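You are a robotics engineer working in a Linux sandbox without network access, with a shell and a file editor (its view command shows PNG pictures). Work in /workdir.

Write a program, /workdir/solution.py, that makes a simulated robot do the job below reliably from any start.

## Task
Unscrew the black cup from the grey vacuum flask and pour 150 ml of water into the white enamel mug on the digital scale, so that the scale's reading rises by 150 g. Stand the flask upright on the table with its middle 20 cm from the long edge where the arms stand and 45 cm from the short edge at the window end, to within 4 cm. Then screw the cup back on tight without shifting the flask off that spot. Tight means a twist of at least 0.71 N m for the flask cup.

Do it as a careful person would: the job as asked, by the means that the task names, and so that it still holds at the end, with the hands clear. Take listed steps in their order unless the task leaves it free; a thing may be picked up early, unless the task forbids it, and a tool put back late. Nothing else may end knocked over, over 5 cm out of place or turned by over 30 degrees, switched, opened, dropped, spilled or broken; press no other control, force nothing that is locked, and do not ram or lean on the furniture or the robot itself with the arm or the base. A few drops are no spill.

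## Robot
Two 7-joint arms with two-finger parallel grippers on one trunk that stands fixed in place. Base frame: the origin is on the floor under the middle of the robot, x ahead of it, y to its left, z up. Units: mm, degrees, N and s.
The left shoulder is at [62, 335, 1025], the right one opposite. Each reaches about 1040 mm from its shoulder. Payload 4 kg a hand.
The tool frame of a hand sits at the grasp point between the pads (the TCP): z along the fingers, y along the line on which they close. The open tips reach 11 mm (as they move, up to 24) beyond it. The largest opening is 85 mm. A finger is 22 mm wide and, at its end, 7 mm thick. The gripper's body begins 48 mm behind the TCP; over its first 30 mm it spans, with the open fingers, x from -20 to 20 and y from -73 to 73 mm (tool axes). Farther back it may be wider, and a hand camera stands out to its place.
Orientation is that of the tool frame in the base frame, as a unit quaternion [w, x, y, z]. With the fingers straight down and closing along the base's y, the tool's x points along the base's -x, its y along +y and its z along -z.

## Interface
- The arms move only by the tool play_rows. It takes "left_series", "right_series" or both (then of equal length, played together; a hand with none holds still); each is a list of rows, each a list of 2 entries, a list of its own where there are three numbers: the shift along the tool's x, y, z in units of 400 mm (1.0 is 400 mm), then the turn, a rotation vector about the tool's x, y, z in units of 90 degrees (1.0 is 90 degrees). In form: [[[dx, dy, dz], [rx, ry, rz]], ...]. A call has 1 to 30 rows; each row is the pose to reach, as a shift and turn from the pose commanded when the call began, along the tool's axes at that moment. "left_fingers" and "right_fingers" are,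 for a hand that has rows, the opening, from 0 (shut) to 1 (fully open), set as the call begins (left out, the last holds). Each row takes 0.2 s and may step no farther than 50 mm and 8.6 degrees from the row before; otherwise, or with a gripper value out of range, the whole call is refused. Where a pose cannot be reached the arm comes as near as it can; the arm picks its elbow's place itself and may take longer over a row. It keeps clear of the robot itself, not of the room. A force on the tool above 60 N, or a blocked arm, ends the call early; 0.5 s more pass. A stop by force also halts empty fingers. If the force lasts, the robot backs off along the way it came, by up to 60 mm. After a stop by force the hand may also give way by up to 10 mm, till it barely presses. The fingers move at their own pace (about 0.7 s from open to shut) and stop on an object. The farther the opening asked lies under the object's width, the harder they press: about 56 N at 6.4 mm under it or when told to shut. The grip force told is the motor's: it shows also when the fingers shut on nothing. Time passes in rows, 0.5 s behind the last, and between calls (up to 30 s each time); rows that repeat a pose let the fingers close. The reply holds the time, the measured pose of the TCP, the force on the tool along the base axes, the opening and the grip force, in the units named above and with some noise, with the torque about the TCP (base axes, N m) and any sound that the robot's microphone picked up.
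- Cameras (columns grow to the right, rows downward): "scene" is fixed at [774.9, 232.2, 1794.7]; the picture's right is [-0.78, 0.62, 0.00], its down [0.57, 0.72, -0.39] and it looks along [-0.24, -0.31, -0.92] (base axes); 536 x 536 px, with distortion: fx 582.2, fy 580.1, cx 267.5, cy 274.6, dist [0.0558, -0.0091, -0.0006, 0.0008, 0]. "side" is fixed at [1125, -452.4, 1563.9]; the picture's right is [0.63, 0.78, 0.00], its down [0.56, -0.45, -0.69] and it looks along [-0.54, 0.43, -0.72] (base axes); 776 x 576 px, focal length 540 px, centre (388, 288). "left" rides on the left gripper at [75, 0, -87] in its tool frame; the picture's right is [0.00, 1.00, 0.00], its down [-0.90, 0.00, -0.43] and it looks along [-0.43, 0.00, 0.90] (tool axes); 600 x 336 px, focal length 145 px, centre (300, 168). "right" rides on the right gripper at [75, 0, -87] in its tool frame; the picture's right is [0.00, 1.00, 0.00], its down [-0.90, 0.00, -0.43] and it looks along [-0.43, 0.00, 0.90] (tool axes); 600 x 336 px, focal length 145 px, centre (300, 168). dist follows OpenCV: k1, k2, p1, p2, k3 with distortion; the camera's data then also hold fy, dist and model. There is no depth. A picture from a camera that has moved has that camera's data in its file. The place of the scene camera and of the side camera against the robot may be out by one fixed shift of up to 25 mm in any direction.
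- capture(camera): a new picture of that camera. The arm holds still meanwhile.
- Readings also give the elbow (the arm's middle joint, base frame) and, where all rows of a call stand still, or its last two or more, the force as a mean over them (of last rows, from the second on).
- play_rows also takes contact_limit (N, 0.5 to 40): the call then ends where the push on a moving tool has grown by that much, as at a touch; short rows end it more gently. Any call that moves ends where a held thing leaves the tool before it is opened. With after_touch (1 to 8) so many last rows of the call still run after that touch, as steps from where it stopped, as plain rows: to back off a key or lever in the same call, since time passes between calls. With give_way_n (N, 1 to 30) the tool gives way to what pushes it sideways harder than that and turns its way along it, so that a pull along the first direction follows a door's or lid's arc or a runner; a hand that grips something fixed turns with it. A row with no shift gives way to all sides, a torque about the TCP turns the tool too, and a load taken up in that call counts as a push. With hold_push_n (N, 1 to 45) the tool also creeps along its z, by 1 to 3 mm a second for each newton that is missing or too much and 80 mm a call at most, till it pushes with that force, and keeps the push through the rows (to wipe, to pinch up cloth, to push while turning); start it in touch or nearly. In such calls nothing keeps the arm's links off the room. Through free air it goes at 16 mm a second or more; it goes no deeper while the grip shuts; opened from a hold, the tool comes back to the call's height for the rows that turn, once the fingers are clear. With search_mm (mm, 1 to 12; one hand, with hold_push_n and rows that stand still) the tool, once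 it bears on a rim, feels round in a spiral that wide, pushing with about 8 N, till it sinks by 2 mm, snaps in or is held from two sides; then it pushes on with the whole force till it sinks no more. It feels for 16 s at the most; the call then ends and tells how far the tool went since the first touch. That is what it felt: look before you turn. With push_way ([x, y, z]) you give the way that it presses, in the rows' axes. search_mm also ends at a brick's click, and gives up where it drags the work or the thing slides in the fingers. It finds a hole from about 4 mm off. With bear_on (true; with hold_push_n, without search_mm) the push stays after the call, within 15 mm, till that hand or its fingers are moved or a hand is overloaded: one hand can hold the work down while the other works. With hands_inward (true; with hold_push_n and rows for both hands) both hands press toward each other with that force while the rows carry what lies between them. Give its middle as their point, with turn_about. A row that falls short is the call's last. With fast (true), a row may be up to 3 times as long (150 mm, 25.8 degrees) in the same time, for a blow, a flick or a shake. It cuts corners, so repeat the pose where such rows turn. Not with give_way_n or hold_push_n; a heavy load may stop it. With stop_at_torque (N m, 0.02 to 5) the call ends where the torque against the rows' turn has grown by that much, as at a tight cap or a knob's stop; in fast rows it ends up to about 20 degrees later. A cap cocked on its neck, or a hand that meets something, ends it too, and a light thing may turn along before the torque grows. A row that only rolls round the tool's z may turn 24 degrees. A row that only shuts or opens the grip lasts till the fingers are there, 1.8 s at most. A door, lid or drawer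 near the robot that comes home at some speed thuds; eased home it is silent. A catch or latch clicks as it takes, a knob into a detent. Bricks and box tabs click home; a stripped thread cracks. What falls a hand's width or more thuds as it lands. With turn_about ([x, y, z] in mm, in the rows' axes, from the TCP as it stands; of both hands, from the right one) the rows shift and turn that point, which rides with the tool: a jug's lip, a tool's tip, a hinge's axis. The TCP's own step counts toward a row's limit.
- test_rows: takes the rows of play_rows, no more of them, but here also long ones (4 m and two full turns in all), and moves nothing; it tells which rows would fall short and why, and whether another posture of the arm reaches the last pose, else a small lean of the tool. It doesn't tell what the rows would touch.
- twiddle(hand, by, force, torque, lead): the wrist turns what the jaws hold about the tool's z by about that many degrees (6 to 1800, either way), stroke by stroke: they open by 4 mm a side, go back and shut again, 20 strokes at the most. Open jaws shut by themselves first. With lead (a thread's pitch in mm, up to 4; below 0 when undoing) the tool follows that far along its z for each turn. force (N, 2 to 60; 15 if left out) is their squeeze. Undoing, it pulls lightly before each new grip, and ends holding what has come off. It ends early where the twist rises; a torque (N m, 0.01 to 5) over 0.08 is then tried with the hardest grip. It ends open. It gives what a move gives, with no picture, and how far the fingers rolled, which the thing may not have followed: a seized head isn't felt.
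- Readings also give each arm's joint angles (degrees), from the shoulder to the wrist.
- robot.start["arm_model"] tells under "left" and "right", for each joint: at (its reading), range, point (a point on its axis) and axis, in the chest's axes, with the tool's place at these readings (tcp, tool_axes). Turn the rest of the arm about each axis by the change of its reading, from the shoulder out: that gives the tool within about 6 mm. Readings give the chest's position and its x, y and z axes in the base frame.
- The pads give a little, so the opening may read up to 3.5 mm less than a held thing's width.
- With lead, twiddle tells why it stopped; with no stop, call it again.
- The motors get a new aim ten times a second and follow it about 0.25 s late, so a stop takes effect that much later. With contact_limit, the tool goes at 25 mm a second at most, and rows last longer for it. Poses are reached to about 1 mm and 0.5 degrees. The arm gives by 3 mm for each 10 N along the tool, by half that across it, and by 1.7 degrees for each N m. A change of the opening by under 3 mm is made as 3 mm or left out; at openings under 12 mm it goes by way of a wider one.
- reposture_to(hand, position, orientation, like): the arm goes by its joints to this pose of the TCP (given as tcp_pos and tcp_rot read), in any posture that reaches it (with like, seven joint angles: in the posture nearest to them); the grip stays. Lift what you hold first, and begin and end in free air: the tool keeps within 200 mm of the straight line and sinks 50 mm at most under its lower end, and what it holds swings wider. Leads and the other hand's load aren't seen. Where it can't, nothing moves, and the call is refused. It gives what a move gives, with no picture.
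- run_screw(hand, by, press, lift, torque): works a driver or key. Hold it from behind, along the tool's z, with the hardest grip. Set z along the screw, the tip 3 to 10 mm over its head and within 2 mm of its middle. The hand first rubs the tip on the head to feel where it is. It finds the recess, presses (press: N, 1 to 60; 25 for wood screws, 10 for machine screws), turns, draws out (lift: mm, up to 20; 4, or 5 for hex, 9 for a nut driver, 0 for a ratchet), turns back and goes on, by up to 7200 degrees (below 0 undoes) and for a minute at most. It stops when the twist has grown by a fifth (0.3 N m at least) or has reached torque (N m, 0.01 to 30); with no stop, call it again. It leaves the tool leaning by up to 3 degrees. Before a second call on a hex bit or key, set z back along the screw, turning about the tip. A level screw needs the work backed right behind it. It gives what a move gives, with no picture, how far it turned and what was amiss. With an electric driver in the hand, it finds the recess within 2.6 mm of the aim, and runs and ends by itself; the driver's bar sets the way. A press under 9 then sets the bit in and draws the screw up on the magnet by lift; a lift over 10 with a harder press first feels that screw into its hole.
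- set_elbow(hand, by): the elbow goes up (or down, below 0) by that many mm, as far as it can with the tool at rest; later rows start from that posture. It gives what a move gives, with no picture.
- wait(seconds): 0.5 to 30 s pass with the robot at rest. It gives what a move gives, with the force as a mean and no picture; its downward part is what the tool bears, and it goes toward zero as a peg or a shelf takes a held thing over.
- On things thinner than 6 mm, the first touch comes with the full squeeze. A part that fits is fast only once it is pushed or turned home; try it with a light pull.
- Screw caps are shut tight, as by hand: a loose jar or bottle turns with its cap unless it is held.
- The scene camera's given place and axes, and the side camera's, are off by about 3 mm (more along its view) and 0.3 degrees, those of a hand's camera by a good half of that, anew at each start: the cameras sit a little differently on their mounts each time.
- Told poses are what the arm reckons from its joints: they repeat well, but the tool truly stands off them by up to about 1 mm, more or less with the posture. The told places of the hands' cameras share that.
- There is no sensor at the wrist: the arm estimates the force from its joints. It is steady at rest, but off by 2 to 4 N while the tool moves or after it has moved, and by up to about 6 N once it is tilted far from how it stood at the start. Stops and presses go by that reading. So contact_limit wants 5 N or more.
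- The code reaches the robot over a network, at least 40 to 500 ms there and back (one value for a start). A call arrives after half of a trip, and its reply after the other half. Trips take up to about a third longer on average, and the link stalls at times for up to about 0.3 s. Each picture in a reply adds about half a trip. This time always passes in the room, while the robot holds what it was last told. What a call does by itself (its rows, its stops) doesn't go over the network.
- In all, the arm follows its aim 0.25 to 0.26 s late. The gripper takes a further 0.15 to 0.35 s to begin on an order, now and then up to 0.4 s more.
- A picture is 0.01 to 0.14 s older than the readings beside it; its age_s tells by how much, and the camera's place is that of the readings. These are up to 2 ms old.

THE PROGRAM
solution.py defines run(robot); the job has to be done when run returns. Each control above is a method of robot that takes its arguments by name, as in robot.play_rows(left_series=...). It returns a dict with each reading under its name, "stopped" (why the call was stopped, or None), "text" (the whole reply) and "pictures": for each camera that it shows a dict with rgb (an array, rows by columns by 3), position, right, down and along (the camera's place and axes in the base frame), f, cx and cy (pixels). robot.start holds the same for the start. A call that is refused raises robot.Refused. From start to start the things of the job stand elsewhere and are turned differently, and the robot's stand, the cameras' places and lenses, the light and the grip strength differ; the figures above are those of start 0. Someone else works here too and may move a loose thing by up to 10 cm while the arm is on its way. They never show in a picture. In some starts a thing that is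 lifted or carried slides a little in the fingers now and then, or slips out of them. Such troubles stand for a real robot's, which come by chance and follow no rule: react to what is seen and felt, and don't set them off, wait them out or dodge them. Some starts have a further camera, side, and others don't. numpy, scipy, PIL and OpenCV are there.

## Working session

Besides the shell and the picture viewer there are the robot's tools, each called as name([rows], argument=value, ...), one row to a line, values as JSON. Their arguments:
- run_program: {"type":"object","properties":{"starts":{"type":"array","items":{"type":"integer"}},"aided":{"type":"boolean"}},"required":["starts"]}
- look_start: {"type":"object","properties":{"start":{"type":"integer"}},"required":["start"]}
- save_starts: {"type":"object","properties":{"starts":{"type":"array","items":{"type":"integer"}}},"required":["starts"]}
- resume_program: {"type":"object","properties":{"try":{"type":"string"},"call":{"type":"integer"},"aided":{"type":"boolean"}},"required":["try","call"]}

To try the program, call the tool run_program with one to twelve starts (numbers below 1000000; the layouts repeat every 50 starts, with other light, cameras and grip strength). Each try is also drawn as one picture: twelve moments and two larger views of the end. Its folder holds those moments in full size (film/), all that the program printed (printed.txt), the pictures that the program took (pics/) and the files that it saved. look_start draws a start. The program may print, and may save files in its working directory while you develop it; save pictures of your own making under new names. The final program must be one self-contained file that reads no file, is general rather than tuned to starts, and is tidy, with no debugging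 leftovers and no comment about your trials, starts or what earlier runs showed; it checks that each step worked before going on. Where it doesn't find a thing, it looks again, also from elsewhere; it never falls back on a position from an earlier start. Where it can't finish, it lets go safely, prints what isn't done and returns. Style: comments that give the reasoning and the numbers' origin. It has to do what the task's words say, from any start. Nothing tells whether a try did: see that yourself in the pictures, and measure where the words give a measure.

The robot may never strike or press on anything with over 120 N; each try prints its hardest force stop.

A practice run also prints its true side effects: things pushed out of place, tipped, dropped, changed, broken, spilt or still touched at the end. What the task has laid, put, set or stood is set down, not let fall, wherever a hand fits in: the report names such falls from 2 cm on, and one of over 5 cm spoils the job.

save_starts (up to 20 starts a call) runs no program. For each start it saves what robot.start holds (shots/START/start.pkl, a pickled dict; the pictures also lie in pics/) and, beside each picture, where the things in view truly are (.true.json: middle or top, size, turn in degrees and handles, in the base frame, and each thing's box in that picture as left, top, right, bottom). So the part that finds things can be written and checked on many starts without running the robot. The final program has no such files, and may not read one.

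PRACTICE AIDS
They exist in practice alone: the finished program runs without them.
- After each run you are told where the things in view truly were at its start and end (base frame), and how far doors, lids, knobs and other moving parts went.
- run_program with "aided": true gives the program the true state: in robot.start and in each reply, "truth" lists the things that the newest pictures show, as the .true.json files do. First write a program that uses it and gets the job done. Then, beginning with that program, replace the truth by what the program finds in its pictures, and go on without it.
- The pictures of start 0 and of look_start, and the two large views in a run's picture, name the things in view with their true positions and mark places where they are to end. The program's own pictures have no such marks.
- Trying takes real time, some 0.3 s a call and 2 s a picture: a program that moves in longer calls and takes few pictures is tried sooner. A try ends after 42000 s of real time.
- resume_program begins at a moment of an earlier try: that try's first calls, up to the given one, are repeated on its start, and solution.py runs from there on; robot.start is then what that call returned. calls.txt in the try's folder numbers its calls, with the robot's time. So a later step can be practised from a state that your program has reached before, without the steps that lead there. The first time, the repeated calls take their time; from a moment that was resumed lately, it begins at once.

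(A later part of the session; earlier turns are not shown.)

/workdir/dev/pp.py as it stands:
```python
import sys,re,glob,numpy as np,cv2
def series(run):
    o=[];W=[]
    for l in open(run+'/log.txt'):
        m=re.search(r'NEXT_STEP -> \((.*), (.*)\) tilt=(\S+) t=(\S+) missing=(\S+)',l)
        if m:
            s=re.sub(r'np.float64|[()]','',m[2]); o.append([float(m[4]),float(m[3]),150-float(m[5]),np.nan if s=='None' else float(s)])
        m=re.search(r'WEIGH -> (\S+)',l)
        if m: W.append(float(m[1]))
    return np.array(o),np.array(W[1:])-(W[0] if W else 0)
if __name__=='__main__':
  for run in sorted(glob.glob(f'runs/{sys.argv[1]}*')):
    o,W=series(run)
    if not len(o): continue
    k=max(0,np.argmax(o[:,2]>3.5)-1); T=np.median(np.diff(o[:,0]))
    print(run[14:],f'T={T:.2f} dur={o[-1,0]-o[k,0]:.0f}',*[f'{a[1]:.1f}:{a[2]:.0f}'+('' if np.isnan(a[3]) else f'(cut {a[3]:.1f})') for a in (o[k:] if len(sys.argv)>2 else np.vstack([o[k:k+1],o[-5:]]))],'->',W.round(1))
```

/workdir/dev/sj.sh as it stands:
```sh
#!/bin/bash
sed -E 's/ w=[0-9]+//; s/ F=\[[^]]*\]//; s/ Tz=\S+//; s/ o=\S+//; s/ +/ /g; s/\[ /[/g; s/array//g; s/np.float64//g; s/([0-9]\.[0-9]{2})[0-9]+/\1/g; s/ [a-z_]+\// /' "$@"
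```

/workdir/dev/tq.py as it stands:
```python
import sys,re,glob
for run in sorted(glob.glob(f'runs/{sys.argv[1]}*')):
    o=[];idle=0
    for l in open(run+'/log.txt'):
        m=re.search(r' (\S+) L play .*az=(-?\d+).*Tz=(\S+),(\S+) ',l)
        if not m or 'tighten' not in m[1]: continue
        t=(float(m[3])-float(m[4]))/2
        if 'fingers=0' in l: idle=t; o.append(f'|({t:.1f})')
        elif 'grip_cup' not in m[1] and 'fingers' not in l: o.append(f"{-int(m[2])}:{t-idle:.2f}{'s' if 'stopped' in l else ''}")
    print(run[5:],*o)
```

run_program(starts=[12,17,22,5,10,13,15,16], aided=true)

```text
start 12: the program ran to its end; ended at 352 s after 170 calls; force stops 0; side effects: none; picture: runs/016_start12/film.png
truly, at the start (base frame, mm): vacuum flask middle [980.0, -124.0, 876.0], turned 6.0 degrees; enamel mug middle [918.0, 55.0, 808.0], turned -90.0 degrees; work table front top [860.0, -50.0, 750.0], turned -90.0 degrees
truly, at the end (base frame, mm): vacuum flask middle [898.0, -102.0, 876.0], turned -9.0 degrees; enamel mug middle [918.0, 55.0, 808.0], turned -90.0 degrees; work table front top [860.0, -50.0, 750.0], turned -90.0 degrees; flask cup middle [898.0, -102.0, 982.0], turned 23.0 degrees; marker pen middle [775.0, -370.0, 759.0], turned -70.0 degrees; digital scale tare button middle [814.0, 15.0, 769.0], slid to -0.0 (shut 0.0, open 2.0); rag middle [939.0, -380.0, 751.0], its own corners [[886.0, -307.0, 751.0], [895.0, -456.0, 751.0], [899.0, -459.0, 753.0], [886.0, -310.0, 753.0]], 53% lying open; pick-up magnet middle [810.0, -480.0, 785.0], turned -90.0 degrees; digital scale middle [900.0, 70.0, 759.0], turned -90.0 degrees; counting tub middle [1100.0, -250.0, 775.0], turned -87.0 degrees; reject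 tub middle [1100.0, -435.0, 775.0], turned -94.0 degrees
truly, parts that move: digital scale tare button slides from 0 (shut) to 2 (open) mm: -0 at the start, -0 to -0 on the way, -0 at the end
Could not pour 150 g: it found no way there; nothing moved
Not done: pour 150 g

start 17: the program ran to its end; ended at 378 s after 274 calls; force stops 0; side effects: none; picture: runs/016_start17/film.png
truly, at the start (base frame, mm): vacuum flask middle [790.0, -77.0, 876.0], turned -144.0 degrees; enamel mug middle [918.0, 105.0, 808.0], turned -90.0 degrees; work table front top [860.0, 0.0, 750.0], turned -90.0 degrees
truly, at the end (base frame, mm): vacuum flask middle [904.0, -52.0, 876.0], turned 171.0 degrees; enamel mug middle [918.0, 105.0, 808.0], turned -90.0 degrees; work table front top [860.0, 0.0, 750.0], turned -90.0 degrees; flask cup middle [904.0, -52.0, 982.0], turned -143.0 degrees; marker pen middle [775.0, -320.0, 759.0], turned -70.0 degrees; digital scale tare button middle [814.0, 65.0, 769.0], slid to -0.0 (shut 0.0, open 2.0); rag middle [939.0, -330.0, 751.0], its own corners [[886.0, -257.0, 751.0], [895.0, -406.0, 751.0], [899.0, -409.0, 753.0], [886.0, -260.0, 753.0]], 53% lying open; pick-up magnet middle [810.0, -430.0, 785.0], turned -90.0 degrees; digital scale middle [900.0, 120.0, 759.0], turned -90.0 degrees; counting tub middle [1100.0, -200.0, 775.0], turned -87.0 degrees; reject tub middle [1100.0, -385.0, 775.0], turned -94.0 degrees
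truly, parts that move: digital scale tare button slides from 0 (shut) to 2 (open) mm: -0 at the start, -0 to -0 on the way, -0 at the end
The scale's reading rose by 151 g.
All done.

start 22: the program ran to its end; ended at 389 s after 268 calls; force stops 0; side effects: none; picture: runs/016_start22/film.png
truly, at the start (base frame, mm): vacuum flask middle [951.0, -204.0, 876.0], turned -82.0 degrees; enamel mug middle [918.0, 5.0, 808.0], turned -90.0 degrees; work table front top [860.0, -100.0, 750.0], turned -90.0 degrees
truly, at the end (base frame, mm): vacuum flask middle [901.0, -152.0, 876.0], turned -112.0 degrees; enamel mug middle [918.0, 5.0, 808.0], turned -90.0 degrees; work table front top [860.0, -100.0, 750.0], turned -90.0 degrees; flask cup middle [901.0, -152.0, 982.0], turned -60.0 degrees; marker pen middle [775.0, -420.0, 759.0], turned -70.0 degrees; digital scale tare button middle [814.0, -35.0, 769.0], slid to -0.0 (shut 0.0, open 2.0); rag middle [939.0, -430.0, 751.0], its own corners [[886.0, -357.0, 751.0], [895.0, -506.0, 751.0], [899.0, -509.0, 753.0], [886.0, -360.0, 753.0]], 53% lying open; pick-up magnet middle [810.0, -530.0, 785.0], turned -90.0 degrees; digital scale middle [900.0, 20.0, 759.0], turned -90.0 degrees; counting tub middle [1100.0, -300.0, 775.0], turned -87.0 degrees; reject tub middle [1100.0, -485.0, 775.0], turned -94.0 degrees
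truly, parts that move: digital scale tare button slides from 0 (shut) to 2 (open) mm: -0 at the start, -0 to -0 on the way, -0 at the end
The scale's reading rose by 150 g.
All done.

start 5: the program ran to its end; ended at 391 s after 297 calls; force stops 0; side effects: none; picture: runs/016_start5/film.png
truly, at the start (base frame, mm): vacuum flask middle [844.0, -112.0, 876.0], turned -52.0 degrees; enamel mug middle [868.0, 55.0, 808.0], turned -90.0 degrees; work table front top [810.0, -50.0, 750.0], turned -90.0 degrees
truly, at the end (base frame, mm): vacuum flask middle [848.0, -99.0, 876.0], turned -86.0 degrees; enamel mug middle [868.0, 55.0, 808.0], turned -90.0 degrees; work table front top [810.0, -50.0, 750.0], turned -90.0 degrees; flask cup middle [848.0, -99.0, 982.0], turned -37.0 degrees; marker pen middle [725.0, -370.0, 759.0], turned -70.0 degrees; digital scale tare button middle [764.0, 15.0, 769.0], slid to -0.0 (shut 0.0, open 2.0); rag middle [889.0, -380.0, 751.0], its own corners [[836.0, -307.0, 751.0], [845.0, -456.0, 751.0], [849.0, -458.0, 753.0], [836.0, -310.0, 753.0]], 53% lying open; pick-up magnet middle [760.0, -480.0, 785.0], turned -90.0 degrees; digital scale middle [850.0, 70.0, 759.0], turned -90.0 degrees; counting tub middle [1050.0, -250.0, 775.0], turned -87.0 degrees; reject tub middle [1050.0, -435.0, 775.0], turned -94.0 degrees
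truly, parts that move: digital scale tare button slides from 0 (shut) to 2 (open) mm: -0 at the start, -0 to -0 on the way, -0 at the end
The scale's reading rose by 150 g.
All done.

start 10: the program ran to its end; ended at 397 s after 265 calls; force stops 0; side effects: none; picture: runs/016_start10/film.png
truly, at the start (base frame, mm): vacuum flask middle [804.0, -82.0, 876.0], turned -131.0 degrees; enamel mug middle [918.0, 55.0, 808.0], turned -90.0 degrees; work table front top [860.0, -50.0, 750.0], turned -90.0 degrees; flask cup middle [804.0, -82.0, 982.0], turned -131.0 degrees
truly, at the end (base frame, mm): vacuum flask middle [899.0, -101.0, 876.0], turned 174.0 degrees; enamel mug middle [918.0, 55.0, 808.0], turned -90.0 degrees; work table front top [860.0, -50.0, 750.0], turned -90.0 degrees; flask cup middle [899.0, -101.0, 982.0], turned -125.0 degrees; marker pen middle [775.0, -370.0, 759.0], turned -70.0 degrees; digital scale tare button middle [814.0, 15.0, 769.0], slid to -0.0 (shut 0.0, open 2.0); rag middle [939.0, -380.0, 751.0], its own corners [[886.0, -307.0, 751.0], [895.0, -456.0, 751.0], [899.0, -458.0, 753.0], [886.0, -310.0, 753.0]], 53% lying open; digital scale middle [900.0, 70.0, 759.0], turned -90.0 degrees; pick-up magnet middle [810.0, -480.0, 785.0], turned -90.0 degrees; counting tub middle [1100.0, -250.0, 775.0], turned -87.0 degrees; reject tub middle [1100.0, -435.0, 775.0], turned -94.0 degrees; heaped strip middle [1032.0, 224.0, 755.0], turned 1.0 degrees; heaped strip middle [1028.0, 235.0, 756.0], turned -38.0 degrees; heaped strip middle [1035.0, 232.0, 751.0], turned -60.0 degrees; heaped strip middle [1031.0, 242.0, 755.0], turned -48.0 degrees; heaped strip middle [1040.0, 234.0, 753.0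], turned -38.0 degrees
truly, parts that move: digital scale tare button slides from 0 (shut) to 2 (open) mm: -0 at the start, -0 to -0 on the way, -0 at the end
The scale's reading rose by 150 g.
All done.

start 13: the program ran to its end; ended at 390 s after 275 calls; force stops 0; side effects: none; picture: runs/016_start13/film.png
truly, at the start (base frame, mm): vacuum flask middle [695.0, -265.0, 876.0], turned 159.0 degrees; enamel mug middle [868.0, 5.0, 808.0], turned -90.0 degrees; work table front top [810.0, -100.0, 750.0], turned -90.0 degrees; flask cup middle [695.0, -265.0, 982.0], turned 159.0 degrees
truly, at the end (base frame, mm): vacuum flask middle [862.0, -155.0, 876.0], turned 95.0 degrees; enamel mug middle [868.0, 5.0, 808.0], turned -90.0 degrees; work table front top [810.0, -100.0, 750.0], turned -90.0 degrees; flask cup middle [862.0, -155.0, 982.0], turned 111.0 degrees; marker pen middle [725.0, -420.0, 759.0], turned -70.0 degrees; digital scale tare button middle [764.0, -35.0, 769.0], slid to -0.0 (shut 0.0, open 2.0); rag middle [889.0, -430.0, 751.0], its own corners [[836.0, -357.0, 751.0], [845.0, -506.0, 751.0], [849.0, -509.0, 753.0], [836.0, -360.0, 753.0]], 53% lying open; pick-up magnet middle [760.0, -530.0, 785.0], turned -90.0 degrees; digital scale middle [850.0, 20.0, 759.0], turned -90.0 degrees; counting tub middle [1050.0, -300.0, 775.0], turned -87.0 degrees; reject tub middle [1050.0, -485.0, 775.0], turned -94.0 degrees
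truly, parts that move: digital scale tare button slides from 0 (shut) to 2 (open) mm: -0 at the start, -0 to -0 on the way, -0 at the end
The scale's reading rose by 152 g.
All done.

start 15: the program ran to its end; ended at 437 s after 323 calls; force stops 0; side effects: none; picture: runs/016_start15/film.png
truly, at the start (base frame, mm): vacuum flask middle [745.0, -129.0, 876.0], turned 86.0 degrees; enamel mug middle [868.0, 5.0, 808.0], turned -90.0 degrees; work table front top [810.0, -100.0, 750.0], turned -90.0 degrees; flask cup middle [745.0, -129.0, 982.0], turned 86.0 degrees
truly, at the end (base frame, mm): vacuum flask middle [851.0, -151.0, 876.0], turned 44.0 degrees; enamel mug middle [868.0, 5.0, 808.0], turned -90.0 degrees; work table front top [810.0, -100.0, 750.0], turned -90.0 degrees; flask cup middle [851.0, -151.0, 982.0], turned -3.0 degrees; marker pen middle [725.0, -420.0, 759.0], turned -70.0 degrees; digital scale tare button middle [764.0, -35.0, 769.0], slid to -0.0 (shut 0.0, open 2.0); rag middle [889.0, -430.0, 751.0], its own corners [[836.0, -357.0, 751.0], [845.0, -506.0, 751.0], [849.0, -509.0, 753.0], [836.0, -360.0, 753.0]], 53% lying open; digital scale middle [850.0, 20.0, 759.0], turned -90.0 degrees; counting tub middle [1050.0, -300.0, 775.0], turned -87.0 degrees; reject tub middle [1050.0, -485.0, 775.0], turned -94.0 degrees
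truly, parts that move: digital scale tare button slides from 0 (shut) to 2 (open) mm: -0 at the start, -0 to -0 on the way, -0 at the end
The scale's reading rose by 149 g.
All done.

start 16: the program ran to its end; ended at 436 s after 299 calls; force stops 0; side effects: none; picture: runs/016_start16/film.png
truly, at the start (base frame, mm): vacuum flask middle [672.0, -79.0, 876.0], turned -66.0 degrees; enamel mug middle [818.0, 55.0, 808.0], turned -90.0 degrees; work table front top [760.0, -50.0, 750.0], turned -90.0 degrees; flask cup middle [672.0, -79.0, 982.0], turned -66.0 degrees
truly, at the end (base frame, mm): vacuum flask middle [801.0, -102.0, 876.0], turned -110.0 degrees; enamel mug middle [818.0, 55.0, 808.0], turned -90.0 degrees; work table front top [760.0, -50.0, 750.0], turned -90.0 degrees; flask cup middle [801.0, -102.0, 982.0], turned -67.0 degrees; marker pen middle [675.0, -370.0, 759.0], turned -70.0 degrees; digital scale tare button middle [714.0, 15.0, 769.0], slid to -0.0 (shut 0.0, open 2.0); rag middle [839.0, -380.0, 751.0], its own corners [[786.0, -307.0, 751.0], [795.0, -456.0, 751.0], [799.0, -459.0, 753.0], [786.0, -310.0, 753.0]], 53% lying open; digital scale middle [800.0, 70.0, 759.0], turned -90.0 degrees; pick-up magnet middle [710.0, -480.0, 785.0], turned -90.0 degrees; counting tub middle [1000.0, -250.0, 775.0], turned -87.0 degrees; reject tub middle [1000.0, -435.0, 775.0], turned -94.0 degrees; heaped strip middle [932.0, 223.0, 755.0], turned 1.0 degrees; heaped strip middle [928.0, 235.0, 756.0], turned -38.0 degrees; heaped strip middle [935.0, 232.0, 751.0], turned -60.0 degrees; heaped strip middle [931.0, 242.0, 755.0], turned -48.0 degrees; heaped strip middle [940.0, 234.0, 753.0], turned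 -38.0 degrees
truly, parts that move: digital scale tare button slides from 0 (shut) to 2 (open) mm: -0 at the start, -0 to -0 on the way, -0 at the end
The scale's reading rose by 151 g.
All done.
```

```bash
cd /workdir && python3 dev/pp.py 016 all; python3 dev/tq.py 016; cat runs/016_start12/log.txt | bash dev/sj.sh | cut -c1-170 | sed -n '92,135p'
```

```text
10 T=1.20 dur=19 79.5:0 80.4:6 81.2:15 81.9:28 82.5:33 83.1:46 83.9:59 84.5:80 84.8:101 84.4:111 84.4:119 84.7:125 84.9:131 84.7:135 84.8:139 85.0:142 85.1:147(cut 0.3) -> [150.]
13 T=1.10 dur=18 81.1:2 82.0:8 82.7:16 83.4:23 84.0:29 84.7:39 85.4:54 86.0:74 86.3:89 86.3:105 86.2:115 86.2:122 86.2:126 86.5:131 86.5:136 86.5:140 86.5:144 86.7:147(cut 0.3) -> [152.]
15 T=0.90 dur=18 81.9:0 82.7:10 83.4:14 83.8:20 84.4:26 84.9:32 85.6:44 86.1:58 86.5:74 86.8:90 86.8:104 86.6:113 86.6:121 86.7:126 86.7:131 86.7:135 86.7:138 86.8:140 86.9:141 87.0:144 87.2:146(cut 0.8) -> [149.]
16 T=1.10 dur=18 80.2:1 81.1:15 81.9:19 82.5:30 83.2:39 83.8:52 84.3:70 84.8:86 84.9:102 84.8:111 84.9:119 85.0:125 85.1:129 85.1:133 85.2:137 85.3:144 85.3:148(cut 0.0) -> [151.3]
17 T=1.00 dur=18 80.1:0 80.9:9 81.7:16 82.2:22 82.8:29 83.5:38 84.1:55 84.5:71 84.8:86 84.7:96 85.1:105 85.3:116 85.2:123 85.1:128 85.1:132 85.3:135 85.3:138 85.4:142 85.5:145 85.5:149(cut 0.0) -> [151.]
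22 T=1.10 dur=20 81.1:0 82.0:10 82.8:16 83.3:25 83.9:29 84.7:41 85.3:62 85.8:78 86.1:107 85.8:117 85.8:125 85.7:130 85.9:132 85.9:135 86.1:136 86.2:138 86.4:139 86.5:143 86.6:146(cut 0.7) -> [149.7]
5 T=0.90 dur=16 81.9:0 82.7:6 83.4:16 83.9:19 84.3:23 84.9:26 85.6:36 86.3:53 86.8:74 87.0:87 86.8:97 86.8:104 87.1:110 87.4:119 87.4:125 87.3:130 87.3:136 87.3:141 87.4:145(cut 0.8) -> [150.]
016_start10 |(-0.3) 55:0.28 |(-0.3) 55:0.21 |(-0.4) 55:0.29 |(-0.4) 55:0.34 |(-0.4) 55:0.22 |(-0.5) 55:0.40 |(-0.4) 39:-0.47s 41:0.77 42:0.98 44:1.13 46:1.10 48:1.42
016_start12 |(-0.2) 55:-0.28 |(-0.1) 55:-0.30 |(-0.4) 55:0.09 |(-0.2) 55:-0.18 |(-0.2) 55:0.07 |(-0.2) 55:-0.34 |(-0.1) 32:-0.61s 34:0.06 36:0.35 39:0.25 42:0.49 44:0.59 46:0.81 47:0.86 49:0.94 51:0.96 |(-0.4) 6:0.03s 7:0.62 9:1.04 10:1.52
016_start13 |(-0.0) 54:0.23 |(-0.0) 55:0.39 |(-0.1) 51:0.05s 54:0.23 |(-0.1) 54:0.41 |(0.0) 55:0.40 |(-0.2) 55:0.42 |(-0.0) 43:0.10s 44:0.92 46:0.81 48:0.84 50:1.11 52:1.03 53:1.16 |(0.1) 6:-1.35s 8:0.58 9:1.08 10:1.12 12:1.17 14:1.07 16:1.11 18:2.06
016_start15 |(0.2) 55:-0.02 |(0.2) 55:-0.11 |(-0.0) 54:0.38 |(0.1) 54:-0.05 |(0.0) 55:0.07 |(0.1) 55:0.08 |(0.1) 54:0.19 |(0.1) 11:-0.59s 12:0.09 15:0.76 16:0.88 18:0.89 20:1.05 22:1.24 24:1.32
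016_start16 |(-0.6) 55:0.19 |(-0.5) 55:0.34 |(-0.2) 55:0.08 |(-0.3) 55:0.21 |(-0.3) 55:-0.09 |(-0.5) 55:0.33 |(-0.6) 33:0.12s 36:0.20 38:0.62 40:0.66 42:0.89 44:0.84 46:0.91 48:0.84 49:0.98 51:1.29 53:1.49
016_start17 |(0.1) 55:0.27 |(0.2) 55:-0.08 |(0.3) 55:-0.03 |(0.2) 55:0.07 |(0.1) 55:0.10 |(0.3) 55:-0.10 |(0.3) 45:-1.00s 47:-0.10 49:0.73 50:0.75 52:0.89 |(0.1) 5:-0.47s 7:0.53 8:1.05 10:1.18 12:1.38
016_start22 |(0.4) 55:-0.08 |(0.5) 55:-0.04 |(0.5) 55:-0.14 |(0.5) 55:0.03 |(0.3) 55:0.14 |(0.4) 55:-0.09 |(0.2) 54:-0.52s 56:0.74 |(0.3) 7:-0.84s 8:0.36 10:0.98 12:1.16 14:1.32 16:1.32
016_start5 |(0.0) 55:0.20 |(-0.1) 55:0.28 |(0.1) 55:0.27 |(0.1) 55:0.34 |(0.2) 55:-0.01 |(0.2) 55:0.04 |(0.0) 50:-0.15s 52:0.30 54:0.92 |(-0.3) 6:-0.21s 8:0.50 9:1.32 11:1.42
 CHECK_HOLD -> True (([-114.5, 0. , -13. ]), ([57.2, -0. , 3.3]))
 77 t=179.9 hang_over R play p=[905.2 -103.7 870.6] dp=[-0.1 -0. 0.5] az=-10 J=[11 86 -38 61 -18 -75 46] e=1057
 FIND78 check_hold open held [902.8 -103.3 749.8] tilt=2.4 s=0.57 err=[-0.3 -1.3 -1.8] truetilt=3
 CHECK_HOLD -> False (([-120.5, 0. , -8.3]), ([57.3, -0. , 0.4]))
 79 t=181.8 stand_flask R play p=[911. -104.6 869. ] dp=[-0.2 0.1 2.4] az=-10 J=[11 85 -39 61 -20 -72 48] e=1063
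 80 t=184.4 stand_flask R play p=[911. -104.4 868.1] dp=[-0.2 0.3 1.5] az=-10 J=[11 85 -39 61 -20 -72 48] e=1062 right_fingers=1
 81 t=185.4 grip_flask R play p=[904. -103.5 865.3] dp=[0.1 -0.2 0.3] az=-10 J=[11 85 -39 62 -20 -73 48] e=1063
 FIND82 find_flask open [904.4 -102.9 750. ] tilt=0.0 s=0.68 err=[0.4 -0.9 0.5] truetilt=0
 83 t=186.9 grip_flask R play p=[903.7 -102.6 865.1] dp=[-0.7 0.3 0.1] az=-10 J=[11 85 -39 62 -20 -74 48] e=1063
 84 t=189.0 grip_flask R play p=[904.5 -103.3 864.2] dp=[0.1 -0.4 -0.8] az=-10 J=[11 85 -39 62 -20 -73 47] e=1063 right_fingers=0
 85 t=190.3 hang_over R play p=[901.2 -104.2 865.3] dp=[-3.2 -1.3 -19.7] az=-10 J=[10 84 -40 64 -21 -73 48] e=1071
 FIND86 check_hold open held [899.1 -104.5 750. ] tilt=1.1 s=0.68 err=[0.5 -1.9 -1.5] truetilt=1
 CHECK_HOLD -> True (([-115., -0., -0.]), ([57.3, 0. , 0. ]))
 87 t=192.1 hang_over R play p=[896.6 -103.5 867.3] dp=[-2.4 -1. -17.7] az=-10 J=[10 84 -40 65 -21 -74 48] e=1074
 FIND88 check_hold open held [895.2 -103.7 752.3] tilt=0.9 s=0.68 err=[1.1 -1.2 -4.2] truetilt=1
 CHECK_HOLD -> True (([-115., -0., -0.]), ([57.3, 0. , 0. ]))
 89 t=195.0 stand_flask R play p=[899.4 -102.7 864.3] dp=[0.4 -0.2 3.3] az=-10 J=[11 85 -38 63 -20 -74 47] e=1067
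 90 t=196.8 stand_flask R play p=[899.4 -102.7 864.6] dp=[0.4 -0.2 3.6] az=-10 J=[11 85 -38 63 -20 -74 47] e=1067 right_fingers=1
 91 t=198.7 stand_on_spot R set_ p=[899.3 -102.8 864.5] dp= az=-10 J=[21 79 -15 64 -36 -67 33] e=1106 by=333.09 !! right hand out of reach, approached as far as the arm c
 92 t=200.2 stand_on_spot R play p=[839.8 -91.8 861.1] dp=[-0.4 0.6 -3.5] az=-10 J=[23 76 -15 76 -37 -76 28] e=1128
 93 t=202.1 sight R play p=[778.4 -102. 966.5] dp=[-0.6 0.5 -3.5] az=0 J=[19 58 -15 101 -28 -76 21] e=1251
 FIND94 find_flask open [901.2 -103.8 750. ] tilt=0.0 s=0.60 err=[2.2 -1.8 0.5] truetilt=0
 95 t=205.3 leave_scale L play p=[773.4 177.4 1069.3] dp=[-0.6 0.2 1.3] az=-50 J=[-44 79 -90 87 44 12 35] e=1113
 96 t=213.5 leave_scale L repo p=[773.8 177.4 1068.3] dp= az=-50 J=[22 55 57 90 52 -92 -63] e=1263
 97 t=214.5 put_cup_on L play p=[774. 177.4 1062.5] dp=[0.2 -0. -0.5] az=-50 J=[22 55 57 90 52 -92 -63] e=1260
 98 t=217.5 put_cup_on L play p=[900.8 -104.6 1062.7] dp=[-0.4 -0.8 -0.3] az=-55 J=[29 72 53 38 48 -56 -90] e=1154
 99 t=218.7 sight R play p=[781.5 -119.6 966.6] dp=[-0.8 0.9 -3.4] az=8 J=[13 56 -13 106 -12 -74 15] e=1258
101 t=222.7 sight R play p=[850.1 -212.3 967.5] dp=[-0.3 0.3 -2.5] az=65 J=[-13 76 4 45 81 -82 -59] e=1129
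 FIND102 put_cup_on cup held [899.1 -99.7 1028.3] tilt=3.0 s=0.68 err=[0.9 0.8 -0.8] truetilt=3
 FIND102 find_flask open [899.5 -102.7 750. ] tilt=0.0 s=0.58 err=[0.5 -0.7 0.5] truetilt=0
 FIND102 put_cup_on ? [898.6 -101.2 1028.5] tilt=3.0 s=0.60 
 FIND102 put_cup_on ? [899.3 -102.7 748.9] tilt=0.0 s=0.44 
103 t=226.9 lower_cup L play p=[900.8 -103.3 1040.5] dp=[-0.2 0.4 -1. ] az=-55 J=[29 73 51 41 43 -57 -82] e=1142
104 t=228.1 lower_cup L play p=[900.3 -104.9 1040.5] dp=[-0.2 -0.5 -0.9] az=-55 J=[29 73 51 41 43 -57 -82] e=1142
105 t=229.1 lower_cup L play p=[900. -103.6 1040.2] dp=[-0.5 -0.1 -1. ] az=-55 J=[29 73 51 41 43 -57 -82] e=1142
106 t=230.9 lower_cup L play p=[900.3 -103.7 1027.4] dp=[-0.2 -0.2 -0.8] az=-55 J=[29 74 50 42 42 -57 -81] e=1136
107 t=234.0 lower_cup L play p=[900.2 -103.5 987.4] dp=[-0.3 -0. 3.7] az=-55 J=[29 77 48 42 40 -57 -77] e=1117
108 t=235.9 put_cup_on L play p=[900.3 -103.8 987.1] dp=[-0.2 -0.3 3.4] az=-55 J=[29 77 48 42 40 -57 -77] e=1117 left_fingers=1
109 t=238.3 grip_flask R play p=[828.1 -173.5 891.5] dp=[-0.6 -0.1 -3.5] az=45 J=[-8 71 -3 80 57 -70 -23] e=1165
 FIND110 find_flask shut [899.6 -100.6 750. ] tilt=0.0 s=0.58 err=[1.6 0.4 0.5] truetilt=0
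111 t=241.8 grip_flask R play p=[860.8 -139.1 861.9] dp=[0.1 0.4 -3.1] az=45 J=[-5 76 -4 70 56 -66 -25] e=1123
 FIND112 find_flask shut [898.4 -101.7 750. ] tilt=0.0 s=0.62 err=[0.4 -0.7 0.5] truetilt=0
113 t=244.1 grip_flask R play p=[897.7 -101.7 861.3] dp=[-0.7 0. -3.7] az=45 J=[-1 80 -5 60 55 -60 -29] e=1099
 FIND114 find_flask shut [898.2 -102.1 750. ] tilt=0.0 s=0.44 err=[0.2 -1.1 0.5] truetilt=0
```

```bash
cd /workdir && cat runs/016_start12/log.txt | bash dev/sj.sh | cut -c1-170 | sed -n '76,92p'; grep -h "leave_scale L repo" -B1 runs/016_*/log.txt | bash dev/sj.sh | cut -c1-130
```

```text
 64 t=151.1 cup_is_free L play p=[820.1 -131.2 984.1] dp=[-0.4 -0.2 -6.6] az=-5 J=[53 63 22 64 -73 -32 41] e=1212
 65 t=152.1 cup_is_free L play p=[820.2 -131.2 984.2] dp=[-0.3 -0.2 0.5] az=-5 J=[53 64 22 63 -74 -32 42] e=1211
 CUP_IS_FREE -> False 
 66 t=154.1 take_cup_off L play p=[820. -131.3 984.6] dp=[-0.5 -0.3 0.9] az=-5 J=[53 64 22 63 -74 -32 42] e=1211 left_fingers=1
 67 t=157.6 grip_cup L play p=[820.3 -130.9 985. ] dp=[-0.2 0.1 2.3] az=-55 J=[11 64 -20 64 67 -32 -36] e=1214
 68 t=159.7 grip_cup L play p=[819.9 -130.9 984.5] dp=[-0.6 0.1 1.8] az=-55 J=[11 64 -20 64 67 -32 -36] e=1214 left_fingers=0
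 69 t=163.0 take_cup_off L play p=[820. -131.4 985.8] dp=[-0.5 -0.4 1.6] az=-5 J=[53 63 22 63 -73 -32 41] e=1211
 70 t=164.4 cup_is_free L play p=[819.6 -131.6 993. ] dp=[-0.9 -0.6 1.8] az=-5 J=[53 63 22 64 -74 -32 42] e=1216
 CUP_IS_FREE -> True 
 71 t=166.0 take_cup_off L play p=[820. -131.5 1020.6] dp=[-0.5 -0.5 1.6] az=-5 J=[53 60 21 63 -77 -31 47] e=1232
 FIND72 cup_slide cup held [817.6 -133.6 992. ] tilt=4.6 s=0.65 err=[-0.7 -2.4 0.9] truetilt=3
 CUP_SLIDE -> 2.28 
 73 t=168.6 take_cup_off L play p=[819.8 -131.1 1060.3] dp=[-0.7 -0.1 2.3] az=-5 J=[52 57 20 62 -82 -31 55] e=1252
 74 t=173.1 leave_scale L play p=[774.4 176.7 1068.8] dp=[0.4 -0.5 0.8] az=-50 J=[-44 79 -90 87 44 12 35] e=1113
 75 t=175.6 hang_over R play p=[820.3 -131.4 885.1] dp=[-0.2 -0.4 0.1] az=45 J=[-19 76 -31 81 65 -52 -7] e=1129
 FIND76 check_hold open held [810.6 -140.2 770.6] tilt=3.3 s=0.56 err=[0.2 -1.5 -0.1] truetilt=3
 CHECK_HOLD -> True (([-114.5, 0. , -13. ]), ([57.2, -0. , 3.3]))
 82 t=162.5 leave_scale L play p=[773.3 180.3 1069.7] dp=[-0.2 1.1 1.7] az=-50 J=[-44 78 -90 87 42 12 37] e=1115
 83 t=170.2 leave_scale L repo p=[773.8 179.2 1067.3] dp= az=-50 J=[22 54 57 89 53 -92 -63] e=1265
--
201 t=276.6 leave_scale L play p=[773. 180.4 1068.6] dp=[-1. 0.9 0.6] az=-50 J=[21 54 56 90 54 -91 -63] e=1268
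202 t=277.8 leave_scale L repo p=[774.4 179.5 1067.3] dp= az=-50 J=[20 53 52 89 55 -89 -61] e=1276
--
 95 t=205.3 leave_scale L play p=[773.4 177.4 1069.3] dp=[-0.6 0.2 1.3] az=-50 J=[-44 79 -90 87 44 12 35] e=1113
 96 t=213.5 leave_scale L repo p=[773.8 177.4 1068.3] dp= az=-50 J=[22 55 57 90 52 -92 -63] e=1263
--
 74 t=149.2 leave_scale L play p=[721.5 132.3 1067.7] dp=[-0.5 -0.5 -0.3] az=-50 J=[-44 69 -80 99 42 -2 27] e=1182
 75 t=155.1 leave_scale L repo p=[722. 132.6 1067.4] dp= az=-50 J=[14 40 28 101 63 -74 -46] e=1345
--
104 t=200.6 leave_scale L play p=[726.9 129.2 1068.2] dp=[0.6 1.1 0.2] az=-50 J=[-43 69 -80 98 47 -2 22] e=1184
105 t=207.8 leave_scale L repo p=[726.1 127.6 1067.7] dp= az=-50 J=[14 40 27 100 62 -72 -46] e=1345
--
 78 t=161.6 leave_scale L play p=[675.1 179.2 1068.5] dp=[0.6 -0. 0.5] az=-50 J=[-54 70 -84 107 46 -1 26] e=1174
 79 t=168.6 leave_scale L repo p=[674.7 179.1 1068.1] dp= az=-50 J=[23 44 53 110 61 -94 -49] e=1326
--
200 t=269.4 leave_scale L play p=[674.6 179.1 1068.5] dp=[0.1 0.1 0.5] az=-50 J=[23 43 53 110 61 -94 -48] e=1327
201 t=270.3 leave_scale L repo p=[674.7 179. 1068. ] dp= az=-50 J=[23 44 53 110 61 -94 -48] e=1327
--
 74 t=150.2 leave_scale L play p=[774.4 231.6 1068.1] dp=[-0.1 -0.1 0.1] az=-50 J=[-49 81 -93 84 37 20 46] e=1095
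 75 t=158.5 leave_scale L repo p=[774.3 231.9 1068. ] dp= az=-50 J=[2 47 28 86 70 -80 -55] e=1310
--
 75 t=155.7 leave_scale L play p=[774.6 131. 1067.9] dp=[-0.4 1.2 -0.1] az=-50 J=[-39 75 -85 88 48 6 27] e=1141
 76 t=161.5 leave_scale L repo p=[775.1 129.4 1068.4] dp= az=-50 J=[10 44 23 90 65 -69 -51] e=1325
--
 74 t=146.2 leave_scale L play p=[725.4 178.9 1069. ] dp=[-0.6 0.2 1. ] az=-50 J=[-49 75 -87 97 50 6 26] e=1139
 75 t=153.8 leave_scale L repo p=[726.1 178.6 1067.6] dp= az=-50 J=[23 49 55 100 56 -94 -56] e=1294
--
230 t=278.2 leave_scale L play p=[724.7 179.7 1067.7] dp=[-0.3 0.2 -0.3] az=-50 J=[23 49 55 100 57 -93 -56] e=1297
231 t=279.0 leave_scale L repo p=[725.2 179.8 1067.5] dp= az=-50 J=[22 49 55 100 57 -93 -56] e=1296
```

```bash
cd /workdir && for s in 17 10 13; do echo == $s; grep -E "(brace|hang_over|stand_flask|stand_on_spot|pour|right_flask/tilt_to|sight) R " runs/016_start$s/log.txt | grep -v "dose/tilt" | bash dev/sj.sh | sed -E 's/ t=\S+//; s/ dp=(\[[^]]*\])?//' | cut -c1-100 | sed -n '5,50p'; done
```

```text
== 17
 81 hang_over R play p=[820.1 -78.5 885.3] az=45 J=[-16 78 -36 81 60 -48 -1] e=1118
 83 hang_over R play p=[820.2 -78.8 883.9] az=-10 J=[11 81 -44 80 -22 -88 48] e=1094
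 85 brace R repo p=[821.9 -79. 884.9] az=-10 J=[16 77 -34 80 -28 -85 40] e=1121
 86 brace R repo p=[821.6 -79. 884.5] az=-10 J=[21 74 -23 80 -35 -80 33] e=1142
 87 brace R repo p=[821.6 -78.9 884.8] az=-10 J=[26 72 -13 80 -40 -76 28] e=1155
 88 brace R repo p=[821.5 -79.2 884.2] az=-10 J=[32 71 -3 80 -46 -71 22] e=1161
 89 brace R repo p=[821.2 -79.3 884.8] az=-10 J=[37 71 7 81 -50 -66 17] e=1161
 90 brace R repo p=[821.8 -79.2 885.5] az=-10 J=[43 72 16 81 -54 -60 12] e=1156
 91 brace R repo p=[821.6 -79.6 884.9] az=-10 J=[48 73 26 81 -58 -54 7] e=1142
 92 brace R repo p=[821.8 -79.2 884.9] az=-10 J=[52 75 34 81 -62 -49 4] e=1127
 93 brace R repo p=[821.6 -79.3 885.3] az=-10 J=[56 78 41 82 -64 -44 0] e=1109
 94 brace R repo p=[821.9 -79.2 884.7] az=-10 J=[59 81 48 82 -67 -39 -3] e=1089
 95 brace R repo p=[821.5 -79.4 885.2] az=-10 J=[62 84 54 82 -69 -34 -7] e=1068
 96 brace R repo p=[821.8 -79.7 884.5] az=-10 J=[64 86 60 82 -70 -30 -10] e=1045
 97 brace R repo p=[821.8 -79.3 885.4] az=-10 J=[65 89 65 82 -72 -25 -13] e=1024
 98 brace R repo p=[821.7 -79.2 884.9] az=-10 J=[67 92 70 82 -73 -21 -16] e=1002
 99 hang_over R play p=[821.6 -79.5 885.7] az=-10 J=[67 92 70 82 -73 -21 -15] e=1001
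101 hang_over R play p=[882.5 -52.6 885.6] az=-10 J=[58 91 66 65 -93 -23 12] e=1010
104 pour R play p=[882.3 -52.2 885.2] az=-10 J=[58 91 65 64 -95 -24 15] e=1014
106 brace R repo p=[885.4 -34.9 890.8] az=-10 J=[57 89 62 61 -98 -26 36] e=1024
107 brace R repo p=[885.4 -34.8 890.8] az=-10 J=[57 90 63 61 -99 -25 36] e=1020
108 brace R repo p=[885.4 -34.6 891.2] az=-10 J=[58 90 64 61 -101 -24 37] e=1016
110 brace R repo p=[889. -12.9 888.8] az=-10 J=[58 92 67 56 -114 -24 63] e=1002
191 tilt_to R play p=[894.5 16.1 878.5] az=-10 J=[55 92 59 47 -114 -32 86] e=1007
193 tilt_to R play p=[889.2 -11.9 889. ] az=-10 J=[58 92 66 56 -112 -25 63] e=1007
194 tilt_to R play p=[886. -33.7 891.5] az=-10 J=[60 94 74 61 -114 -19 42] e=986
195 tilt_to R play p=[882.6 -50.7 885.1] az=-10 J=[61 98 80 64 -117 -13 24] e=958
196 brace R set_ p=[882.6 -52.1 885.5] az=-10 J=[60 95 74 64 -103 -18 16] e=984 by=33.22
197 hang_over R play p=[882.7 -52.1 884.8] az=-10 J=[60 95 74 64 -104 -18 15] e=983
199 hang_over R play p=[902.6 -50.8 885.1] az=-10 J=[56 93 69 58 -106 -21 23] e=997
201 stand_flask R play p=[902.2 -50.8 864.4] az=-10 J=[55 95 68 57 -106 -23 22] e=984
202 stand_flask R play p=[902.2 -50.8 864.5] az=-10 J=[55 95 68 57 -106 -23 22] e=984 right_fingers=
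203 stand_on_spot R set_ p=[902.4 -51.2 864.6] az=-10 J=[36 81 10 55 -58 -55 29] e=1089 by=400.0 !! 
204 stand_on_spot R play p=[843.1 -39.7 859.7] az=-10 J=[40 77 9 68 -57 -62 23] e=1116
205 sight R play p=[780.7 -52.2 965.5] az=0 J=[41 58 11 96 -39 -64 8] e=1244
210 sight R play p=[784.6 -67.9 965. ] az=8 J=[35 57 12 101 -22 -66 -1] e=1252
212 sight R play p=[853.8 -160. 964.3] az=65 J=[-3 76 20 47 65 -86 -60] e=1123
271 stand_flask R play p=[904. -51.9 860.4] az=43 J=[11 80 11 59 39 -62 -34] e=1095
272 stand_flask R play p=[904.2 -52. 861.4] az=43 J=[11 80 11 59 39 -62 -34] e=1096 right_fingers=1
== 10
 31 hang_over R play p=[819.8 -131.9 885.6] az=45 J=[-21 77 -34 81 67 -50 -5] e=1121
 33 stand_flask R play p=[819.5 -131.2 866.2] az=45 J=[-21 80 -34 80 67 -51 -5] e=1105
 34 stand_flask R play p=[819.6 -131.3 865.1] az=45 J=[-21 80 -34 80 67 -51 -5] e=1103 right_fingers
 89 hang_over R play p=[820. -130.7 886.6] az=45 J=[-21 77 -34 81 66 -50 -5] e=1122
 91 hang_over R play p=[820.1 -130.4 886.7] az=-10 J=[5 80 -44 86 -17 -90 46] e=1098
 93 brace R repo p=[818.6 -131.1 885.3] az=-10 J=[9 76 -35 86 -23 -87 38] e=1127
 94 brace R repo p=[818.7 -131.3 885.5] az=-10 J=[14 73 -25 86 -29 -83 31] e=1149
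 95 brace R repo p=[819.4 -130.8 885.3] az=-10 J=[19 71 -16 87 -34 -79 26] e=1163
 96 brace R repo p=[819.4 -130.7 885.1] az=-10 J=[25 70 -6 87 -39 -75 19] e=1171
 97 brace R repo p=[819.2 -130.8 885.4] az=-10 J=[31 69 4 87 -43 -70 13] e=1174
 98 brace R repo p=[819.3 -131.5 885.3] az=-10 J=[37 70 14 88 -47 -65 7] e=1169
 99 brace R repo p=[818.5 -131.3 885.3] az=-10 J=[42 71 23 88 -50 -60 2] e=1159
100 brace R repo p=[818.8 -131.1 885.3] az=-10 J=[47 73 31 88 -52 -54 -3] e=1144
101 brace R repo p=[819.2 -131. 885.3] az=-10 J=[52 76 40 88 -54 -48 -8] e=1122
102 brace R repo p=[818.7 -131.4 885.1] az=-10 J=[55 79 46 88 -56 -44 -13] e=1104
103 brace R repo p=[819.1 -130.6 884.9] az=-10 J=[58 81 51 88 -56 -40 -16] e=1084
104 brace R repo p=[819.1 -130.8 885.2] az=-10 J=[60 84 56 88 -57 -36 -20] e=1065
105 brace R repo p=[819.2 -131. 885.4] az=-10 J=[62 86 61 88 -57 -32 -25] e=1045
106 hang_over R play p=[819.3 -131.1 885.3] az=-10 J=[62 86 61 88 -57 -32 -24] e=1045
108 hang_over R play p=[885.6 -105. 884.4] az=-10 J=[56 90 64 71 -73 -24 -7] e=1020
111 pour R play p=[884. -105.9 885.1] az=-10 J=[56 90 64 72 -72 -25 -8] e=1021
186 tilt_to R play p=[896.6 -38.6 878.8] az=-10 J=[55 90 59 58 -97 -28 67] e=1021
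188 tilt_to R play p=[890.9 -65.9 890.1] az=-10 J=[57 91 66 65 -91 -22 40] e=1013
189 tilt_to R play p=[887.3 -87.5 891.4] az=-10 J=[58 92 70 69 -84 -19 14] e=1003
190 tilt_to R play p=[884.3 -105.6 885.7] az=-10 J=[57 92 68 71 -75 -22 -9] e=1006
191 hang_over R play p=[884.2 -105.1 885.6] az=-10 J=[57 92 68 71 -75 -22 -9] e=1006
193 hang_over R play p=[898.8 -102.7 884.7] az=-10 J=[55 92 68 67 -79 -21 -4] e=1004
195 stand_flask R play p=[898.8 -102.1 866.3] az=-10 J=[54 94 67 66 -82 -23 -2] e=992
196 stand_flask R play p=[898.9 -102.3 864.9] az=-10 J=[54 94 67 66 -81 -23 -2] e=993 right_fingers=
197 stand_on_spot R set_ p=[899. -102.4 866.1] az=-10 J=[36 78 17 65 -54 -53 17] e=1108 by=400.0 !! 
198 stand_on_spot R play p=[839.7 -92.5 861.1] az=-10 J=[40 75 16 77 -53 -60 12] e=1130
199 sight R play p=[778.3 -103.6 964.9] az=0 J=[41 57 18 102 -33 -64 -2] e=1250
205 sight R play p=[780.1 -119.5 964.6] az=8 J=[35 57 19 107 -16 -68 -10] e=1255
207 sight R play p=[848.4 -210.9 965.4] az=65 J=[-5 78 28 46 60 -92 -62] e=1113
262 stand_flask R play p=[897.2 -103.8 859.9] az=44 J=[10 80 20 61 38 -70 -40] e=1094
263 stand_flask R play p=[896.9 -104.2 861.4] az=44 J=[10 80 20 61 38 -71 -39] e=1093 right_fingers=
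== 13
 81 hang_over R play p=[766. -189.3 884.2] az=45 J=[-32 77 -38 92 73 -50 -1] e=1124
 83 hang_over R play p=[765.9 -188.1 883.4] az=-10 J=[-6 81 -51 102 -12 -97 48] e=1097
 85 brace R repo p=[767.5 -187. 884.9] az=-10 J=[-1 75 -42 102 -18 -95 39] e=1135
 86 brace R repo p=[766.6 -187.3 885.1] az=-10 J=[5 71 -32 102 -24 -91 31] e=1165
 87 brace R repo p=[767.4 -187.3 885.4] az=-10 J=[11 68 -22 103 -29 -87 22] e=1188
 88 brace R repo p=[767.6 -186.9 885.3] az=-10 J=[18 65 -12 103 -33 -82 15] e=1202
 89 brace R repo p=[767.4 -186.9 885.6] az=-10 J=[25 64 -2 103 -36 -78 8] e=1208
 90 brace R repo p=[767.2 -187.5 885.5] az=-10 J=[31 64 8 104 -39 -73 1] e=1207
 91 brace R repo p=[767.3 -187.1 884.9] az=-10 J=[37 65 17 104 -41 -68 -5] e=1199
 92 brace R repo p=[766.8 -187.3 885.3] az=-10 J=[43 67 25 104 -42 -63 -11] e=1187
 93 brace R repo p=[767.2 -187.3 885. ] az=-10 J=[47 69 32 104 -43 -59 -16] e=1172
 94 brace R repo p=[767.4 -187.5 885.2] az=-10 J=[53 73 42 104 -43 -53 -24] e=1146
 95 brace R repo p=[767.3 -187.2 884.8] az=-10 J=[56 75 47 104 -42 -49 -28] e=1127
 96 brace R repo p=[767.6 -187.8 884.9] az=-10 J=[58 78 51 104 -42 -46 -33] e=1109
 97 brace R repo p=[767.1 -187.9 885.3] az=-10 J=[62 83 59 105 -39 -41 -42] e=1073
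 98 hang_over R play p=[754.3 -184.8 885.9] az=-10 J=[65 89 60 104 -50 -44 -41] e=1028
100 hang_over R play p=[828.7 -148.5 885.7] az=-10 J=[60 91 64 87 -59 -33 -29] e=1012
103 pour R play p=[828.8 -148.8 885.7] az=-10 J=[60 91 64 87 -59 -34 -29] e=1012
105 brace R set_ p=[831.8 -131.5 890.8] az=-9 J=[56 83 51 86 -57 -43 -2] e=1071 by=79.0
108 brace R set_ p=[840.6 -82. 877.1] az=-8 J=[55 83 46 79 -62 -44 38] e=1074 by=42.09
186 tilt_to R play p=[840.4 -82.6 877.2] az=-8 J=[55 82 45 78 -63 -43 40] e=1077
188 tilt_to R play p=[835.5 -109.6 887.8] az=-9 J=[53 79 42 83 -58 -47 23] e=1100
189 brace R repo p=[836.6 -110.3 887.2] az=-9 J=[57 84 52 83 -61 -39 16] e=1065
190 tilt_to R play p=[831.9 -131.5 890.7] az=-9 J=[55 81 48 86 -56 -44 0] e=1087
191 tilt_to R play p=[828.6 -149.4 885. ] az=-10 J=[52 79 44 88 -53 -48 -14] e=1099
192 brace R repo p=[829. -149. 884.8] az=-10 J=[54 82 49 88 -54 -44 -18] e=1079
193 hang_over R play p=[828. -149.3 884.4] az=-10 J=[55 82 49 87 -56 -44 -18] e=1076
195 hang_over R play p=[846.5 -151. 886.4] az=-10 J=[53 83 50 84 -57 -44 -16] e=1069
197 stand_flask R play p=[847.4 -151.5 866.1] az=-10 J=[52 86 49 82 -58 -44 -16] e=1053
198 stand_flask R play p=[847.5 -151.5 866.3] az=-10 J=[52 85 49 82 -58 -44 -16] e=1054 right_finger
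199 stand_on_spot R set_ p=[847.3 -151. 866.4] az=-10 J=[34 76 15 81 -45 -66 5] e=1128 by=346.09 !! 
200 stand_on_spot R play p=[787.8 -140.3 856.5] az=-10 J=[39 74 14 91 -47 -74 1] e=1136
201 sight R play p=[726.8 -154.3 963.6] az=-0 J=[38 55 17 116 -28 -74 -7] e=1266
206 sight R play p=[737.7 -168.9 963.1] az=8 J=[31 55 19 118 -12 -78 -13] e=1264
208 sight R play p=[806. -261. 964.4] az=65 J=[-7 74 31 56 60 -101 -57] e=1134
272 stand_flask R play p=[856.3 -160.4 860. ] az=42 J=[8 77 24 74 37 -80 -36] e=1114
273 stand_flask R play p=[855.7 -159.3 860.3] az=42 J=[8 77 23 74 36 -80 -36] e=1115 right_fingers=1
```

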